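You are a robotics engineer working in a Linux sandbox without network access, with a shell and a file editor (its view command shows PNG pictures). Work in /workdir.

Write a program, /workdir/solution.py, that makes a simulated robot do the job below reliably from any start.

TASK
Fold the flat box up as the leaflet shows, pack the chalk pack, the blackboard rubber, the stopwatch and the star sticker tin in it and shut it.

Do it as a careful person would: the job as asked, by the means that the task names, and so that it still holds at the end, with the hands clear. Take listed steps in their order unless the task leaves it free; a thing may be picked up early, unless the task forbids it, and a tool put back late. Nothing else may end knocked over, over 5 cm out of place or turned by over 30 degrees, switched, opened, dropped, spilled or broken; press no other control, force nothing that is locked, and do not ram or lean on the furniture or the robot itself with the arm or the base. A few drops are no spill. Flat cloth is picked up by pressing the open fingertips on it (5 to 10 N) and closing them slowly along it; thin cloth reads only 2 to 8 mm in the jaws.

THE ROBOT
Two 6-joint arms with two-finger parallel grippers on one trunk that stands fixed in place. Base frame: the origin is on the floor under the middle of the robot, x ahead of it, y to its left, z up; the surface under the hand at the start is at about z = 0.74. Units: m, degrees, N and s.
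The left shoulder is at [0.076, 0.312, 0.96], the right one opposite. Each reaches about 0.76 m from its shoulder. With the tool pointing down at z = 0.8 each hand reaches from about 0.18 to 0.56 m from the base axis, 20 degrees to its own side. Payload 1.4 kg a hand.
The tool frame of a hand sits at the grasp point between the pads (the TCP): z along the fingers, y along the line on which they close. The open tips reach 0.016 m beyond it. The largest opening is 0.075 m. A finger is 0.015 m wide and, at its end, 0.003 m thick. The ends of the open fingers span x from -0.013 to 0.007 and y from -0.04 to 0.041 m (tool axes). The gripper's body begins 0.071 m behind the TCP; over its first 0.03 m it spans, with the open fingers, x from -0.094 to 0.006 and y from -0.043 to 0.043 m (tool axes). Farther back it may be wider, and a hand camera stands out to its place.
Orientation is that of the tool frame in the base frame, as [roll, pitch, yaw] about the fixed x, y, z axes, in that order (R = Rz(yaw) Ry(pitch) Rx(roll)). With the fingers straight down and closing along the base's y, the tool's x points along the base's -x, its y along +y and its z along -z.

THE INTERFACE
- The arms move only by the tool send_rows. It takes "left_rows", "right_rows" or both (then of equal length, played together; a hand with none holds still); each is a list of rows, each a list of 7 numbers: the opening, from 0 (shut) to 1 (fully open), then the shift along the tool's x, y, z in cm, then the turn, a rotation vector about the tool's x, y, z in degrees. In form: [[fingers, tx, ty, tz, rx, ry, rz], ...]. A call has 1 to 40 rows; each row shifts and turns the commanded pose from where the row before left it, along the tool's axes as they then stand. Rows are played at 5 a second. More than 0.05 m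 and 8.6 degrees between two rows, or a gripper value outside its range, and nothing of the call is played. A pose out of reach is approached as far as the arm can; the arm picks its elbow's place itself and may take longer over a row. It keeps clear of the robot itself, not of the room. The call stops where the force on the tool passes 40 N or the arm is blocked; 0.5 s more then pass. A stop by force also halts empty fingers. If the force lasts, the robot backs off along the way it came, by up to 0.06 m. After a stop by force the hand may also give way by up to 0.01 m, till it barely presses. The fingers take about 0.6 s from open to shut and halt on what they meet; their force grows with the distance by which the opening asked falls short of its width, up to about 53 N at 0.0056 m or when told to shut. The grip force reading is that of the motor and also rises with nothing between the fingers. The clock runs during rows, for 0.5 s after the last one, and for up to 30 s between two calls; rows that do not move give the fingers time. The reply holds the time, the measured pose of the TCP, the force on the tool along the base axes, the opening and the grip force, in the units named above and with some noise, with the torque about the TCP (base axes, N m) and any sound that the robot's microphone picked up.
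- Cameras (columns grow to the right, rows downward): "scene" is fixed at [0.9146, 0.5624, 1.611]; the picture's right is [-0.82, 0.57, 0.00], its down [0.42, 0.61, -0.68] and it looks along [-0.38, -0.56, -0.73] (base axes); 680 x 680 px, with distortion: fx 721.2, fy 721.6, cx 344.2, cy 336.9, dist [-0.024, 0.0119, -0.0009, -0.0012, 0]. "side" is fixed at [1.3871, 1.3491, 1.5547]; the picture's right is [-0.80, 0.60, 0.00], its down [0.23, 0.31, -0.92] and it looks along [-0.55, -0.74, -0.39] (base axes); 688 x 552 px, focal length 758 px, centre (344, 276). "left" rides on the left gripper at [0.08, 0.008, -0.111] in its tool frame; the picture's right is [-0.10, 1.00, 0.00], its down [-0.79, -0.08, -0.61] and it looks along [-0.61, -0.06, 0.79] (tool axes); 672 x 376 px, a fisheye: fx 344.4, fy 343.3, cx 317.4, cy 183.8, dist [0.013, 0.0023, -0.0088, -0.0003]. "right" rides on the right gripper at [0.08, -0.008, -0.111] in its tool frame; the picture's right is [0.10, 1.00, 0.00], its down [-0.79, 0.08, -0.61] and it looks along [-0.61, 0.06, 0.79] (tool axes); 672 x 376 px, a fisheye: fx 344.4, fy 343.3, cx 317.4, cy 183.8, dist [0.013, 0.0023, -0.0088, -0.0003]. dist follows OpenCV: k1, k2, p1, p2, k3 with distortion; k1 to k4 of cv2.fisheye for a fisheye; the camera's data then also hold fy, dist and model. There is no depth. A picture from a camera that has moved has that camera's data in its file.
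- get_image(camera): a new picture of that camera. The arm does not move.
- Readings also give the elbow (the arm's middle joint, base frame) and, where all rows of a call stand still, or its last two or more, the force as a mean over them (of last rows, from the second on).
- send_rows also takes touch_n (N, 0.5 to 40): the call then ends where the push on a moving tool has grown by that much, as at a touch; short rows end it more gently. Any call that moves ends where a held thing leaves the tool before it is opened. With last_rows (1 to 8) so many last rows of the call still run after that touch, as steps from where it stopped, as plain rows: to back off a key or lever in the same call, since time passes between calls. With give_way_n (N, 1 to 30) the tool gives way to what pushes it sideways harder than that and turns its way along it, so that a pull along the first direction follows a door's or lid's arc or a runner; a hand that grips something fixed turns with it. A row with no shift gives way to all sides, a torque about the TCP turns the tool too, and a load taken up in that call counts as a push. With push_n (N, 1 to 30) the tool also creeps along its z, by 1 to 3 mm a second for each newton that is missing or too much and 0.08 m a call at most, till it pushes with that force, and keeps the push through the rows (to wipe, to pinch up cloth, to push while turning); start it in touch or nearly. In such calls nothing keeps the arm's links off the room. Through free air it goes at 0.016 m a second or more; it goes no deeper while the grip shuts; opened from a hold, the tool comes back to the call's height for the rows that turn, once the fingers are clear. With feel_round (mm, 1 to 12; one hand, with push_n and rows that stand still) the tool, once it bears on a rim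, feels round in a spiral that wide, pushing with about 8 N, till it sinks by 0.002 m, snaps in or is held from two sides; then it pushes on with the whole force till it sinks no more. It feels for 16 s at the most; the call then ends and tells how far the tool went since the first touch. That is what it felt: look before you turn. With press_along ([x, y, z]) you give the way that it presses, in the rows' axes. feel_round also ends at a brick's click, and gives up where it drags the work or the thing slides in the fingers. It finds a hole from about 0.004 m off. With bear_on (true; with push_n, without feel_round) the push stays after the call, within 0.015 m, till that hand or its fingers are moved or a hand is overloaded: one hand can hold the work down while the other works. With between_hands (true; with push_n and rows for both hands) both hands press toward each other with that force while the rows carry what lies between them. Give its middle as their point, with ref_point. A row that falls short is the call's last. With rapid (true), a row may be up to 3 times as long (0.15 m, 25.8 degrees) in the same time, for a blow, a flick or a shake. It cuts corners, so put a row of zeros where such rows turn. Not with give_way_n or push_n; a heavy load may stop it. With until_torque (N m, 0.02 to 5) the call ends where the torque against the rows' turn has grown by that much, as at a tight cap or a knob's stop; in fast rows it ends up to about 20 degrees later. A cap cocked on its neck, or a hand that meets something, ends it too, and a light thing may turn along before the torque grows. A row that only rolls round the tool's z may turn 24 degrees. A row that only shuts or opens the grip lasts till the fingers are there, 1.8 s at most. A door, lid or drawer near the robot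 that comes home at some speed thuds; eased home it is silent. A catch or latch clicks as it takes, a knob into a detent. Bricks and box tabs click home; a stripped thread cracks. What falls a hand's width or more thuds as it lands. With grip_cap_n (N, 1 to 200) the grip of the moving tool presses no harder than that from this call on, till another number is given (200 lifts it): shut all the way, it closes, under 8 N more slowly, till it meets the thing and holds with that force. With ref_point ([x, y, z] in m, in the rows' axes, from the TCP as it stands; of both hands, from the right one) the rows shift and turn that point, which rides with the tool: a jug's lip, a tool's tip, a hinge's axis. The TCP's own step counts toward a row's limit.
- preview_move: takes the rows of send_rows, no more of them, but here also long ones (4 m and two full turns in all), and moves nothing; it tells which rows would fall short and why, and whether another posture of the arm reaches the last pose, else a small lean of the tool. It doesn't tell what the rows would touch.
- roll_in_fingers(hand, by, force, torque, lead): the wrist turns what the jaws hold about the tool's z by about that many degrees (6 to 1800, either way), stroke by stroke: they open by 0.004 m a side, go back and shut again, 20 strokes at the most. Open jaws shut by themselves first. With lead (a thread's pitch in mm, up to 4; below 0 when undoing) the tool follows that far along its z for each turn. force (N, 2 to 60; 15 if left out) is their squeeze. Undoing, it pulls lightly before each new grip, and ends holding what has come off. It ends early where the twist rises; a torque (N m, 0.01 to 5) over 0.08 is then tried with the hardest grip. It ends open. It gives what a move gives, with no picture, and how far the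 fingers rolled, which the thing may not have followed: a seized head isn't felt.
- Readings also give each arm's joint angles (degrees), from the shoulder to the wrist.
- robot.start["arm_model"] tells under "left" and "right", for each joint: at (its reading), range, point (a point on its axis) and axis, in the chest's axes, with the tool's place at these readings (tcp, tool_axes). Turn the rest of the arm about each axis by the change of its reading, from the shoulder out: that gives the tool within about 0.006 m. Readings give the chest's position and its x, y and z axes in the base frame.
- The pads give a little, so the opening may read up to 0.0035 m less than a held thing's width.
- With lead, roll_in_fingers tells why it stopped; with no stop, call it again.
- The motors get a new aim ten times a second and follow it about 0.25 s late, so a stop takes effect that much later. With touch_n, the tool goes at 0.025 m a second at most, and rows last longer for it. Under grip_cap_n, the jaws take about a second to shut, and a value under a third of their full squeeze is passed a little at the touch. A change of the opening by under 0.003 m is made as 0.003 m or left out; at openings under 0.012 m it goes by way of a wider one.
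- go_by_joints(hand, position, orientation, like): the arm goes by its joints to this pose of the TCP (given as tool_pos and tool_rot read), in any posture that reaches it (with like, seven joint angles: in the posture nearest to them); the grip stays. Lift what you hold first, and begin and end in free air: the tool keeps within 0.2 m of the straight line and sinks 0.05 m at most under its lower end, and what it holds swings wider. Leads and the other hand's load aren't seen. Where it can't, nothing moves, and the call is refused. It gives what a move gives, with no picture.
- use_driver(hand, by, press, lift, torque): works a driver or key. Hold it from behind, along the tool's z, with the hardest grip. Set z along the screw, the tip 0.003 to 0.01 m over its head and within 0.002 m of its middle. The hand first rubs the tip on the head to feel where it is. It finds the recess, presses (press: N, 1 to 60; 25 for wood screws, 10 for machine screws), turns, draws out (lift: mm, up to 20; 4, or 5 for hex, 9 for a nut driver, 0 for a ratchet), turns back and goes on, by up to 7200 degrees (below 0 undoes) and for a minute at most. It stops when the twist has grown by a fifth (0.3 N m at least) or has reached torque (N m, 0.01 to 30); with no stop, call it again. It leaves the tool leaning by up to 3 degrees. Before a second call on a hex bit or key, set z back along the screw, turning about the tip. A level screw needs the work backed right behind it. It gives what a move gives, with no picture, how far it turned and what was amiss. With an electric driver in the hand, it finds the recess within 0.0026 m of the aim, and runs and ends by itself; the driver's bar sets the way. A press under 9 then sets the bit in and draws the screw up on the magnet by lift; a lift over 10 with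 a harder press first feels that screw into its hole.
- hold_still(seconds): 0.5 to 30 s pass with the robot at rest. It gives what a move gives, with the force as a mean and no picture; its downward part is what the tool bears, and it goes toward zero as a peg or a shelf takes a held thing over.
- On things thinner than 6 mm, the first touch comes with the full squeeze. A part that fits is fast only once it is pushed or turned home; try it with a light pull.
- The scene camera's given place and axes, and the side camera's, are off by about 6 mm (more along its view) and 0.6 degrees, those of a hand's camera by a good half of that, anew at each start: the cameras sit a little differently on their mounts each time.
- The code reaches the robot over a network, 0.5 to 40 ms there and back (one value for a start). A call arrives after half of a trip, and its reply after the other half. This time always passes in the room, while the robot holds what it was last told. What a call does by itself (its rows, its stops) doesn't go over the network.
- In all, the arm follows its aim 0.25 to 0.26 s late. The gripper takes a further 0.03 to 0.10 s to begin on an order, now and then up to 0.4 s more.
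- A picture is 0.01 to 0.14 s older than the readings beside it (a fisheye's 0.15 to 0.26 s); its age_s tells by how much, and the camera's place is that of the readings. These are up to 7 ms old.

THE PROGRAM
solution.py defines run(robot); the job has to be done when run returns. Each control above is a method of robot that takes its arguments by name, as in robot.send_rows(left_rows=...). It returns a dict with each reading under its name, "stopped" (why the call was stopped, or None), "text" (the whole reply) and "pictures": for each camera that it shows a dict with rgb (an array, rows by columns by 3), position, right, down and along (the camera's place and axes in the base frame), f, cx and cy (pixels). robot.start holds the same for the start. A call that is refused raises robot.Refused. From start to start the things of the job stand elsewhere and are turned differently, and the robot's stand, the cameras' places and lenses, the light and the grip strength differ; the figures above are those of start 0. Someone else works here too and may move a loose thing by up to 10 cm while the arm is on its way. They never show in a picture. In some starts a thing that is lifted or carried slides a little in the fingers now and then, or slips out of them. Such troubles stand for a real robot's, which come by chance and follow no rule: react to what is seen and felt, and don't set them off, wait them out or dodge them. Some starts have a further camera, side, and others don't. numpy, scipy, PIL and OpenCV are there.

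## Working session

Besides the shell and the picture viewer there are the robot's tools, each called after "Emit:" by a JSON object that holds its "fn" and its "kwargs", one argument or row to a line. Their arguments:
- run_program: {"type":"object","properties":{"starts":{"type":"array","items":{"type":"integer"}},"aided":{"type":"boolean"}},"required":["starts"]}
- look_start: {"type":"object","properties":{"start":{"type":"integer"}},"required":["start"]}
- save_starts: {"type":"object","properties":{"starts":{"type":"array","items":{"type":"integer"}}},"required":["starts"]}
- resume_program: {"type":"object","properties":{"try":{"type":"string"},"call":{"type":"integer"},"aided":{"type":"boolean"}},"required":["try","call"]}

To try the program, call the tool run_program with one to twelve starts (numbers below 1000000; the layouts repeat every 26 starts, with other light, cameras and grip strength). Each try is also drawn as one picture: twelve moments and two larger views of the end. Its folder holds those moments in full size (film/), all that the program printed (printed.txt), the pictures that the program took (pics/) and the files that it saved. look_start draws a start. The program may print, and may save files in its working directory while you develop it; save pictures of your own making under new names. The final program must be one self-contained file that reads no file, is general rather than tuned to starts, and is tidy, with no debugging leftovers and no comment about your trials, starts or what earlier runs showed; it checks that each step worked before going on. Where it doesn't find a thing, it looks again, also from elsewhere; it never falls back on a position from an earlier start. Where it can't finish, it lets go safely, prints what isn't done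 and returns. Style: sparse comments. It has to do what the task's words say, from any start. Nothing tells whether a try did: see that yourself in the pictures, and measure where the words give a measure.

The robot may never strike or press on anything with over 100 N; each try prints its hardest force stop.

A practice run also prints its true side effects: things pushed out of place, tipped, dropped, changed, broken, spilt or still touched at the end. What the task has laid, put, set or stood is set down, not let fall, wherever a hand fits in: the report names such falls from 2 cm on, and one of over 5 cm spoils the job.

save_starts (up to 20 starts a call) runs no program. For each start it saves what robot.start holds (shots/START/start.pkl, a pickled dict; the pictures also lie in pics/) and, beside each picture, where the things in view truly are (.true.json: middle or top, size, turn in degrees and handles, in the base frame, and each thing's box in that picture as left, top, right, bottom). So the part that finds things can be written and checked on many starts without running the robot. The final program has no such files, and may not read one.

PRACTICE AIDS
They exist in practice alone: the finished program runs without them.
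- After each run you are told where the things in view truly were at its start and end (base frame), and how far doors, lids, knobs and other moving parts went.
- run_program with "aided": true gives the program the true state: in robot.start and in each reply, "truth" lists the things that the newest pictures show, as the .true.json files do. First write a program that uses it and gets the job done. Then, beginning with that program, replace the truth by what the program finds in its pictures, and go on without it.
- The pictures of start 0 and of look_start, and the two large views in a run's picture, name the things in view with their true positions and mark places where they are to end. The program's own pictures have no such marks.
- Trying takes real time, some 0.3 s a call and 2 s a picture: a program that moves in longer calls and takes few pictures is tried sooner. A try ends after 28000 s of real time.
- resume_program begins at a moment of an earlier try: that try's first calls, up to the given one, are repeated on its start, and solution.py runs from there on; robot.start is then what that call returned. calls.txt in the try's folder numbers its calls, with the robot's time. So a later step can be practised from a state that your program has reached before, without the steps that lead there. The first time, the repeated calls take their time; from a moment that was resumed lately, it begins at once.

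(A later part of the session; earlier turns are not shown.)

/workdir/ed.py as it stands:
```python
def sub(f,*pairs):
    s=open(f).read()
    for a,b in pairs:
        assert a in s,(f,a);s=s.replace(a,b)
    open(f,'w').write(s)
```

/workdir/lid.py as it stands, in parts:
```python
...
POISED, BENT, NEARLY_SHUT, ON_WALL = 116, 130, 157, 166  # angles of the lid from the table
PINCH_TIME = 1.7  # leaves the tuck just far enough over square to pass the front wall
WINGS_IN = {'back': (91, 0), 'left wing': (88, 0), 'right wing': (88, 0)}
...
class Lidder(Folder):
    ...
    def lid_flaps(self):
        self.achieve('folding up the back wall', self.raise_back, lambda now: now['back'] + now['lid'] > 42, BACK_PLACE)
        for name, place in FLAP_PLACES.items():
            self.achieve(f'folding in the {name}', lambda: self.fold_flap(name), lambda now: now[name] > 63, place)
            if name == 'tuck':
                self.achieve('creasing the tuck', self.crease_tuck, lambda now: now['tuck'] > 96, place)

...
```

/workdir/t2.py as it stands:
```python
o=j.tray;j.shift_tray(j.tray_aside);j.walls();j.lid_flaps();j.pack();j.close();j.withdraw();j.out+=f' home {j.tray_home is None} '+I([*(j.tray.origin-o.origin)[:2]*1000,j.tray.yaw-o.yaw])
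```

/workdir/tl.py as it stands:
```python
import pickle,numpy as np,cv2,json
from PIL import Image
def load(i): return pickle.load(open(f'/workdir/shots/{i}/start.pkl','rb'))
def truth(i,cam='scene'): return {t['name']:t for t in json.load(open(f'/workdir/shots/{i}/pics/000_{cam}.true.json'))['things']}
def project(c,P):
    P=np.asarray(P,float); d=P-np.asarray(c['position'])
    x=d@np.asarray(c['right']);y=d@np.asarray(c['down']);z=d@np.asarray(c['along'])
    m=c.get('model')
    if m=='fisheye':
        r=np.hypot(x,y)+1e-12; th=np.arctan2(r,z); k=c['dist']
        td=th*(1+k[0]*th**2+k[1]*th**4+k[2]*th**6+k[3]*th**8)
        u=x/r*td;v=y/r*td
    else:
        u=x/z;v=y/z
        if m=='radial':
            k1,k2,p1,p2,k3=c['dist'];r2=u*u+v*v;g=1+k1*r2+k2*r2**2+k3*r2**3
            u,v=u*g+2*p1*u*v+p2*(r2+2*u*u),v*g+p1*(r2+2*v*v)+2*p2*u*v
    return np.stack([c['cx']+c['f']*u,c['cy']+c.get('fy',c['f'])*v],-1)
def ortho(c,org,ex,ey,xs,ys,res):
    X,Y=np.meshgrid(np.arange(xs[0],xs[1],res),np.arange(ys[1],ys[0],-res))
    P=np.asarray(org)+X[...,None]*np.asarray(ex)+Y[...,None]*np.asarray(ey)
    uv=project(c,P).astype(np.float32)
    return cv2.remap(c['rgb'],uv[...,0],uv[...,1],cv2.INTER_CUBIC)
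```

```bash
cd /workdir && export OMP_NUM_THREADS=1 OPENBLAS_NUM_THREADS=1 && grep -h -v -E "^[0-9]+ [0-9.]+ s [a-z_]+$" runs/110_*/calls.txt | head; python mock2.py "$(cat t2.py);import resource;j.out+=' RSS %d'%(resource.getrusage(0).ru_maxrss//1024)" 20 1 2>&1 | cut -c1-700
```

```text
20: t(28,-48,188,49) |lbdd 19(390,-150,-129) |rs 20 |ls 19 |rfec 20(385,-120,-151) |lfe 20 |rbe 20 |lbe 20 |fw 16 |fw !the fingertip has slid off the front wallc !the fingertip has slid off the front wall !the fingertip has slid off the front wall 9(384,-127,-143) |bwc 17(388,-120,-124) |rw 20 |tc 20(365,-90,-160) |ct 20 |lwc 18(362,-88,-82) |sstc s(16,28) 12(355,-95,-113)2.py", line 72, in achieve
    try: Base.achieve(s,what,step2,*a,**k)
         ~~~~~~~~~~~~^^^^^^^^^^^^^^^^^^^^^
  File "<string>", line 1655, in achieve
  File "/workdir/mock2.py", line 70, in step2
    for r in step(): s.last=r;yield r
             ~~~~^^
  File "<string>", line 2548, in pack_item
  File "<string>", line 2497, in pick_up
AttributeError: 'NoneType' object has no attribute 'pose'
 [713c 35e 50s]
1: t(23,7,187,-39) |lbdd 19(380,-140,-129) |rs 14 |ls 17 |rfec 20(385,-120,-151) |lfe 20 |rbe 20 |lbe 20 |fw 16 |fw !the fingertip has slid off the front wallc !the fingertip has slid off the front wall !the fingertip has slid off the front wall 9(384,-117,-143) |bwc 17(388,-120,-124) |rw 20 |tc 20(365,-90,-160) |ct 20 |lwc 18(362,-88,-82) |sstc s(16,28) 12(355,-95,-113)2.py", line 72, in achieve
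    try: Base.achieve(s,what,step2,*a,**k)
         ~~~~~~~~~~~~^^^^^^^^^^^^^^^^^^^^^
  File "<string>", line 1655, in achieve
  File "/workdir/mock2.py", line 70, in step2
    for r in step(): s.last=r;yield r
             ~~~~^^
  File "<string>", line 2548, in pack_item
  File "<string>", line 2497, in pick_up
AttributeError: 'NoneType' object has no attribute 'pose'
 [711c 35e 51s]
```

View /workdir/runs/110_start121/film.png

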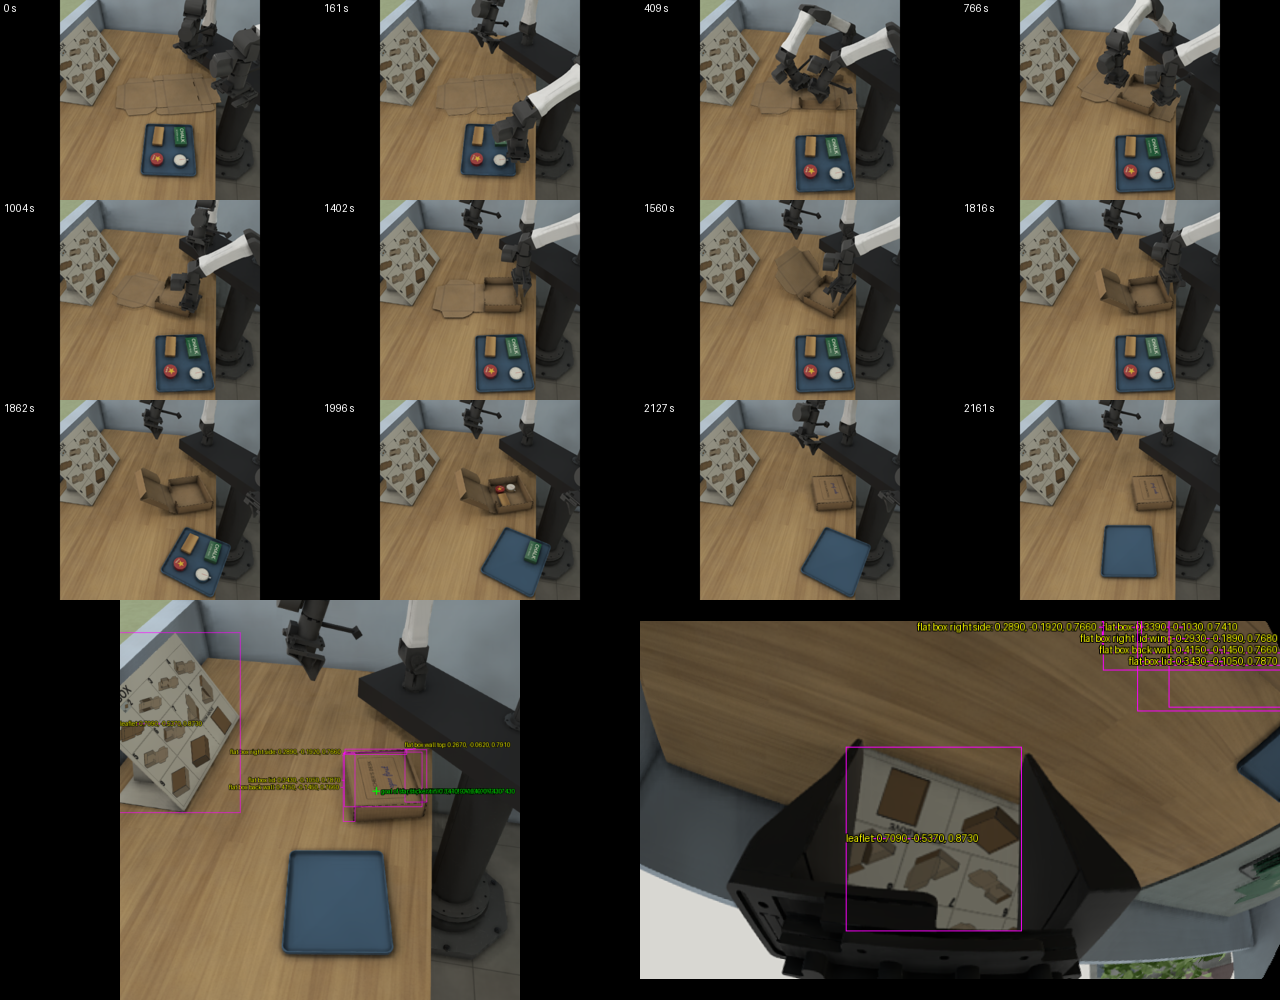

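```bash
cd /workdir && export OMP_NUM_THREADS=1 OPENBLAS_NUM_THREADS=1 && python mock2.py "
import resource
m=lambda w:print(w,resource.getrusage(0).ru_maxrss//1024,end=' ')
m('layout');j.shift_tray(j.tray_aside);m('tray');j.walls();m('walls');j.lid_flaps();m('lid')
try: j.pack()
except AttributeError: pass
m('pack');j.box=j.box.at([.355,-.095,.74],-113)
try: j.close()
except GiveUp: pass
m('close');print();j.out=j.out[-200:]" 20 1 2>&1 | cut -c1-400; sed -n 60,330p pack.py
```

```text
20:lid off the front wall !the fingertip has slid off the front wall 9(384,-127,-143) |bwc 17(388,-120,-124) |rw 20 |tc 20(365,-90,-160) |ct 20 |lwc 18(362,-88,-82) |sstc s(16,28) 12(355,-95,-113) |sl 45 [884c 36e 50s]
1:lid off the front wall !the fingertip has slid off the front wall 9(384,-117,-143) |bwc 17(388,-120,-124) |rw 20 |tc 20(365,-90,-160) |ct 20 |lwc 18(362,-88,-82) |sstc s(16,28) 12(355,-95,-113) |sl 29 [888c 36e 51s]
layout 98 tray 99 walls 186 lid 186 pack 186 close 186 
layout 98 tray 100 walls 190 lid 190 pack 190 close 190 
    return thing.at(new.origin + turn(Z, turned) @ (thing.origin - old.origin), thing.yaw + turned)


def reach_to(arm, thing):
    return np.hypot(*(thing.origin - [0.06, 0.3 * arm.side, 0])[:2])


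def working_places(blank):
    """The box as it will stand while it is folded."""
    def at(place, folds):
        return blank.at((*place[:2], TABLE), place[2]).folded(folds)

    sides = {'left side': 90, 'right side': 90}
    return [between(blank, at(SIDES_PLACE, {}), 0.6), at(SIDES_PLACE, {}), at(EARS_PLACE, sides), at(FRONT_PLACE, sides),
            at(FLAP_PLACES['left wing'], {name: 90 for name in LOCKED} | {'back': 40, 'lid': 5, 'left back ear': 90})]


def grasps(arm, thing, twists, play, obstacles):
    """For each lean, the grip across the thing that leaves most room, and that room."""
    cameras = [thing.yaw + twist + flip for twist in twists for flip in (0, 180)]
    width = (thing.size[1] + play) * MM
    aims = [Aim(thing.origin + (12.5 + 0.08 * abs(lean)) * MM * Z, attitude(camera, lean, camera), width, at=PAD)
            for lean in LEANS for camera in cameras]
    paths = [[aim, aim.but(LIFT), backed(aim, STAND_OFF * (play > 10))] for aim in aims]
    room = margins(arm, paths, obstacles).reshape(len(LEANS), -1)
    return [aims[i * len(cameras) + k] for i, k in enumerate(room.argmax(1))], room.max(1)


def rim_grips(tray):
    grips = []
    for side, along, flip, lean in product(range(4), range(-80, 81, 40), (90, -90), (-15, 0, 15, 30, 42)):
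        spot = turn(Z, 90 * side) @ [tray.size[side % 2] / 2 - 2, along, TRAY_FLOOR / MM]
        camera = tray.yaw + 90 * side + flip
        lowest = TIP + X * np.interp(lean, [-9, 9], [-0.007, 0.007])
        grips.append(Aim(tray.point(spot), attitude(camera, lean, camera), 0.026, at=lowest))
    return grips


class Packer(Lidder):
    def __init__(self, robot):
        super().__init__(robot)
        self.loose, self.packed, self.tray_home = {}, {}, None

    def floor_under(self, p):
        if (np.abs(self.box.local(p)[:2]) < [100, 85]).all():
            return TABLE + 0.003
        return TABLE + TRAY_FLOOR * (self.tray.distance(p * [1, 1, 0] + (TABLE + 0.006) * Z) == 0)

    def spot(self, name, view, near, *radii):
        """The item as the view shows it, if it does; the nearer to where it is expected, the less is asked."""
        guess = ITEMS[name].at([*near.origin[:2], TABLE + TRAY_FLOOR], near.yaw)
        for radius in radii:
            thing, score = guess.found([view], radius)
            self.note(name, score)
            if score > min(0.38 + 0.7 * radius, 0.52) and self.table.support(thing.origin) > -0.03:
                yaw = crown_of(thing, view) if name == 'stopwatch' else thing.yaw
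                return thing.at([*thing.origin[:2], self.floor_under(thing.origin)], yaw)
        return None

    def take_stock(self, wanted):
        """Find the tray and what is still to be packed; look from elsewhere till the wanted item is among it."""
        self.stand_aside(self.tray.outline())
        view = self.scene_view()
        self.tray = self.tray.found([view], 0.2, 40)[0]
        spotted = {name: self.spot(name, view, self.tray, 0.11, 0.3) for name in ITEMS if name not in self.packed}
        self.loose = {name: thing for name, thing in spotted.items() if thing and (name != wanted or self.goes[name] % 4 < 3)}
        for attempt in range(6 * bool(wanted)):
            if wanted in self.loose:
                return
            arm, near = self.arms[attempt % 2], (self.tray, self.box)[attempt // 2 % 2]
            with suppress(Again):
                for aim in self.viewpoints(arm, self.tray.at(near.origin, near.yaw).outline())[:1]:
                    self.go({arm: aim})
                    thing = self.spot(wanted, self.hand_view(arm), near, 0.11, 0.22)
                    self.loose.update({wanted: thing} if thing else {})
        if wanted and wanted not in self.loose:
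            self.goes[wanted] = 0
            raise Again(f'the {wanted} is not to be seen')

    def slot(self, name):
        return ITEMS[name].at(self.box.point((*SLOTS[name], 3)), self.box.yaw)

    def puts(self, arm, name):
        twists = range(0, 180, 20) if ITEMS[name].is_round else [0]
        return grasps(arm, self.slot(name), twists, 7, [Grown(thing, -0.008) for thing in [self.box, *self.packed.values()]])

    def picks(self, arm, name, loose):
        twists = range(-40, 41, 20) if name == 'stopwatch' else range(0, 180, 20) if ITEMS[name].is_round else [0]
        others = [thing for other, thing in {**loose, **self.packed}.items() if other != name]
        return grasps(arm, loose[name], twists, 20, [self.table] + [Grown(thing, -0.008) for thing in [self.box, *others]])

    def transfer(self, name, loose, puts):
        """The best way to take the item to its slot: its room, the arm, the grip and the put."""
        options = []
        for arm, (ends, end_room) in puts.items():
            starts, room = self.picks(arm, name, loose)
            room = np.min([room, end_room, np.interp(LEANS, [28, 36, 44], [1, 0.004, 0])], 0)
            i = np.argmax(np.minimum(room, 0.02) - 2e-4 * np.abs(LEANS))
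            options.append((room[i], arm, starts[i], ends[i]))
        return max(options, key=lambda option: option[0])

    def tray_path(self, goal):
        """The best way to slide the tray to the goal by its rim: its room, the arm and the path."""
        stages = [between(self.tray, goal, t) for t in np.linspace(0, 1, 5)]
        grips, options = rim_grips(self.tray), []
        for arm in self.arms:
            ends = np.array([[inverse(arm.side, aim.tcp, aim.R)[1] for aim in (grip, carried(grip, self.tray, goal))]
                             for grip in grips])
            own = [grips[i] for i in np.argsort(-ends.min(1))[:30]]
            paths = [[carried(grip, self.tray, stage) for stage in stages] for grip in own]
            whole = [path + [path[0].but(0.04 * Z), path[-1].but(0.04 * Z)] for path in paths]
            room = margins(arm, whole, [self.box, self.table])
            room = np.min([room] + [Sweep(arm, own).gap_from(thing) + 0.006 for thing in self.loose.values()], 0)
            i = np.argmax(np.minimum(room, 0.02) - [2e-4 * lean_of(grip) for grip in own])
            options.append((room[i], arm, paths[i]))
        return max(options, key=lambda option: option[0])

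    def tray_fits(self, goal, gap=0.025):
        stages = [between(self.tray, goal, t) for t in (0, 0.25, 0.5, 0.75, 1)]
        gaps = [tray_gap(stage, edge_points(self.box)) for stage in stages]
        return (self.table.support(goal.origin) > 0.075 and self.table.distance(goal.outline()).min() > 0.01
                and goal.outline()[:, 0].min() > 0.18 and gaps[-1] > gap and min(gaps) > min(gaps[0] - 0.004, 0.6 * gap))

    def tray_goals(self, near):
        """Places for the tray ever farther from a given one, each with a measure of how far."""
        for effort in np.linspace(0, 1.7, 3000) ** (1 / 3):
            x, y, turned = unit(self.chance.normal(size=3)) * effort * [0.25, 0.25, 110]
            yield effort, near.at(near.origin + [x, y, 0], near.yaw + turned)

    def handier_tray(self, wanted):
        """A place for the tray from which the wanted item, and as many others as may be, can be packed."""
        names = sorted(self.loose, key=lambda name: name != wanted)
        puts = {name: {arm: self.puts(arm, name) for arm in self.arms} for name in names}
        puts = {name: {arm: put for arm, put in own.items() if put[1].max() > 0} for name, own in puts.items()}
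        best, tried = (-np.inf, None), 0
        for effort, goal in self.tray_goals(self.tray):
            loose = {name: riding(thing, self.tray, goal) for name, thing in self.loose.items()}
            if best[0] > 0.014 * len(names) - 0.01 * effort or tried > 120:
                break
            if min(max(reach_to(arm, thing) for thing in loose.values()) for arm in self.arms) < 0.59 and self.tray_fits(goal):
                tried += 1
                rooms = np.array([self.transfer(name, loose, puts[name])[0] if puts[name] else -1 for name in names])
                score = np.clip(rooms, -0.004, 0.014).sum() + 3 * min(rooms[0] - 0.006, 0) - 0.01 * effort
                if score > best[0]:
                    score += 3 * min(self.tray_path(goal)[0] - 0.008, 0)
                    best = max(best, (score, goal if effort else None), key=lambda b: b[0])
        return best[1]

    def tray_aside(self):
        """A place for the tray, if it stands where the box is to be folded."""
        needed = np.concatenate([edge_points(box) for box in working_places(self.box)])
        if tray_gap(self.tray, needed) < 0.012:
            goals = ((effort, goal) for effort, goal in self.tray_goals(self.tray)
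                     if tray_gap(goal, needed) > 0.035 and self.tray_fits(goal))
            handy = sorted(islice(goals, 150), key=lambda option: option[0] + 12 * max(reach_to(self.left, option[1]) - 0.5, 0))
            return max((goal for _, goal in handy[:25]), key=lambda goal: min(self.tray_path(goal)[0], 0.01), default=None)

    def tray_back(self):
        """The next place for the tray on its way home, unless it is there."""
        def astray(tray):
            return np.hypot(np.linalg.norm(tray.origin - self.tray_home.origin), 0.002 * wrap(tray.yaw - self.tray_home.yaw))

        if astray(self.tray) < 0.026:
            self.tray_home = None
            return None
        return next((goal for _, goal in self.tray_goals(self.tray_home) if astray(goal) < 0.8 * astray(self.tray)
                     and self.tray_fits(goal, 0.006) and self.tray_path(goal)[0] > 0.002), None)

    def slide_tray(self, goal):
        room, arm, path = self.tray_path(goal)
        self.note('tray', room, *(goal.origin - self.tray.origin)[:2], (goal.yaw - self.tray.yaw) / 1000)
        self.go({arm: path[0].but(0.04 * Z)}, *self.loose.values())
        before, views = self.tray, [self.scene_view(), self.hand_view(arm)]
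        self.tray = before.found(views, 0.12, 40 if self.tray_home else 90)[0]
        if np.linalg.norm(before.outline() - self.tray.outline(), axis=1).max() > 0.012 or room < -0.008:
            raise Again('the tray is not to be had this way')
        self.tray_home = self.tray_home or self.tray
        grip = carried(path[0], before, self.tray).but(force=-3 * Z)
        arm.move(slack(grip).but(0.02 * Z))
        arm.move(slack(grip), step=0.003, persist=1)
        take(arm, grip)
        path = [carried(grip.but(width=0), self.tray, between(self.tray, goal, t)) for t in np.linspace(0, 1, 9)]
        self.tray = goal
        arm.follow(*path, path[-1], path[-1], step=0.012, degrees=4, most=6)
        arm.relax()
        arm.aim = arm.aim.but(p=arm.tip(arm.aim.at))
        let_go(arm, 24, 0.05)

    def holds(self, arm, name):
        return arm.width > 0.7 * ITEMS[name].size[1] * MM

    def pick_up(self, arm, name, pick):
        """Check with the hand's camera that the item is still there, and close gently on it."""
        before, view = self.loose[name], self.hand_view(arm)
        thing = self.spot(name, view, before, 0.03)
        turned = 0 if before.is_round or not thing else wrap(thing.yaw - before.yaw, 180)
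        if not thing or np.linalg.norm(thing.origin - before.origin) > 0.025 or abs(turned) > 15:
            raise Again(f'the {name} has moved')
        pick = carried(pick, before, thing.at(thing.origin, before.yaw + turned))
        arm.move(backed(pick, 0.045))
        arm.move(pick, pick, step=0.012)
        arm.settle()
        if arm.tip(PAD)[2] > pick.p[2] + 0.006:
            raise Again('the fingers have landed on something')
        # A hand that is higher than it reads has also seen the item too near: feel for the floor and correct both.
        arm.move(pick.but(-0.01 * Z), step=0.004)
        ray, too_high = thing.point(thing.size * Z) - view.pose[0], np.clip(pick.p[2] - 0.003 - arm.tip(PAD)[2], 0, 0.008)
        self.note('high', too_high)
        arm.move(pick.but(ray * too_high / -ray[2]))
        arm.settle()
        arm.move(*widths(arm.aim, *[0] * 8), grip_cap_n=12)
        if not self.holds(arm, name):
            raise Again('the fingers are empty')
        arm.load = (thing.outline() - pick.tcp) @ pick.R
        return arm.aim

    def carry_low(self, arm, goal, others):
        """Keep the load just clear of the walls and over the table, in case it slips."""
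        start, line = arm.aim, joint_line(arm, arm.aim, goal)
        shares, aside = np.linspace(0, 1, len(line)), unit(np.cross(goal.p - start.p, Z))
        other = Sweep(self.other(arm), [self.other(arm).aim])
        for up, out, late in product((0, 0.025, 0.06, 0.1), (0, 0.03, -0.03, 0.07, -0.07, 0.11, -0.11), (1, 2, 0.6)):
            path = [goal.but(p=start.p + (goal.p - start.p) * t + (up * Z + out * aside) * np.sin(np.pi * t ** late), R=aim.R)
                    for t, aim in zip(shares, line)]
            room = margins(arm, [[aim] for aim in path], [self.box, *self.around, *others], other)
            if room.min() > min(0.012, room[0] - 0.003, room[-1] - 0.003):
                return arm.move(*path, step=0.03)
        self.go({arm: goal}, *others)

    def set_down(self, arm, put, may_rest_high=False):
        held = put.but(width=0)
        arm.move(held.but(0.015 * Z), step=0.015)
        arm.move(held, held.but(force=-2 * Z), step=0.006)
        if arm.tip(PAD)[2] > put.p[2] + 0.014 and not may_rest_high:
            raise Again('something is in the way')
        width = arm.width / MM
        arm.load = arm.load[:0]
        arm.move(*widths(held, width - 2, width + 4, *[width + 9] * 3), put.but(0.025 * Z, width=(width + 9) * MM), step=0.012)
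        arm.move(arm.aim.but(p=put.p + LIFT), grip_cap_n=200)
        return width

    def pack_item(self, name):
        puts = {arm: self.puts(arm, name) for arm in self.arms}
        yield np.sort(puts[self.left if self.tray.origin[1] > -0.1 else self.right][1])[-3]
        self.take_stock(name)
        room, arm, pick, put = self.transfer(name, self.loose, puts)
        if room < 0.005 and self.floor_under(self.loose[name].origin) == TABLE + TRAY_FLOOR and self.goes['tray'] < 4:
            self.goes['tray'] += 1
            goal = self.handier_tray(name)
            if goal:
                return self.slide_tray(goal)
        self.goes[name] += 1
        if room < -0.008:
            raise Again(f'no room to take the {name}')
        self.note(name, room, lean_of(pick) / 1000)
        others = [self.loose[other] for other in self.loose if other != name]
        self.go({arm: backed(pick, STAND_OFF), self.other(arm): parking(self.other(arm))[0]}, *self.loose.values())
        pick = self.pick_up(arm, name, pick)
        try:
            arm.move(pick.but(0.02 * Z), pick.but(LIFT), step=0.012)
            self.carry_low(arm, put.but(LIFT, width=0), others)
            self.confirm({arm: arm.aim}, *others)
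            if self.set_down(arm, put) > 0.7 * ITEMS[name].size[1]:
                self.packed[name] = self.slot(name)
        except Again:
            if len(arm.load) and self.holds(arm, name):
                arm.move(arm.aim.but(p=[*arm.aim.p[:2], max(arm.aim.p[2], pick.p[2] + LIFT[2])]), persist=1)
                self.carry_low(arm, pick.but(LIFT), others)
                self.set_down(arm, pick, may_rest_high=True)
            raise
        finally:
```

```bash
cd /workdir && export OMP_NUM_THREADS=1 OPENBLAS_NUM_THREADS=1 && python - <<'E'
from ed import sub
sub('lid.py',("PINCH_TIME = 1.7","PINCH_TIME = 1"),("now['tuck'] > 96","now['tuck'] > 94"))
E
python fin.py && mkdir -p bak/fin3 && cp core.py plan.py sight.py job.py fold.py lid.py pack.py main.py solution.py bak/fin3/
```

```text
2607 lines; long: []
```

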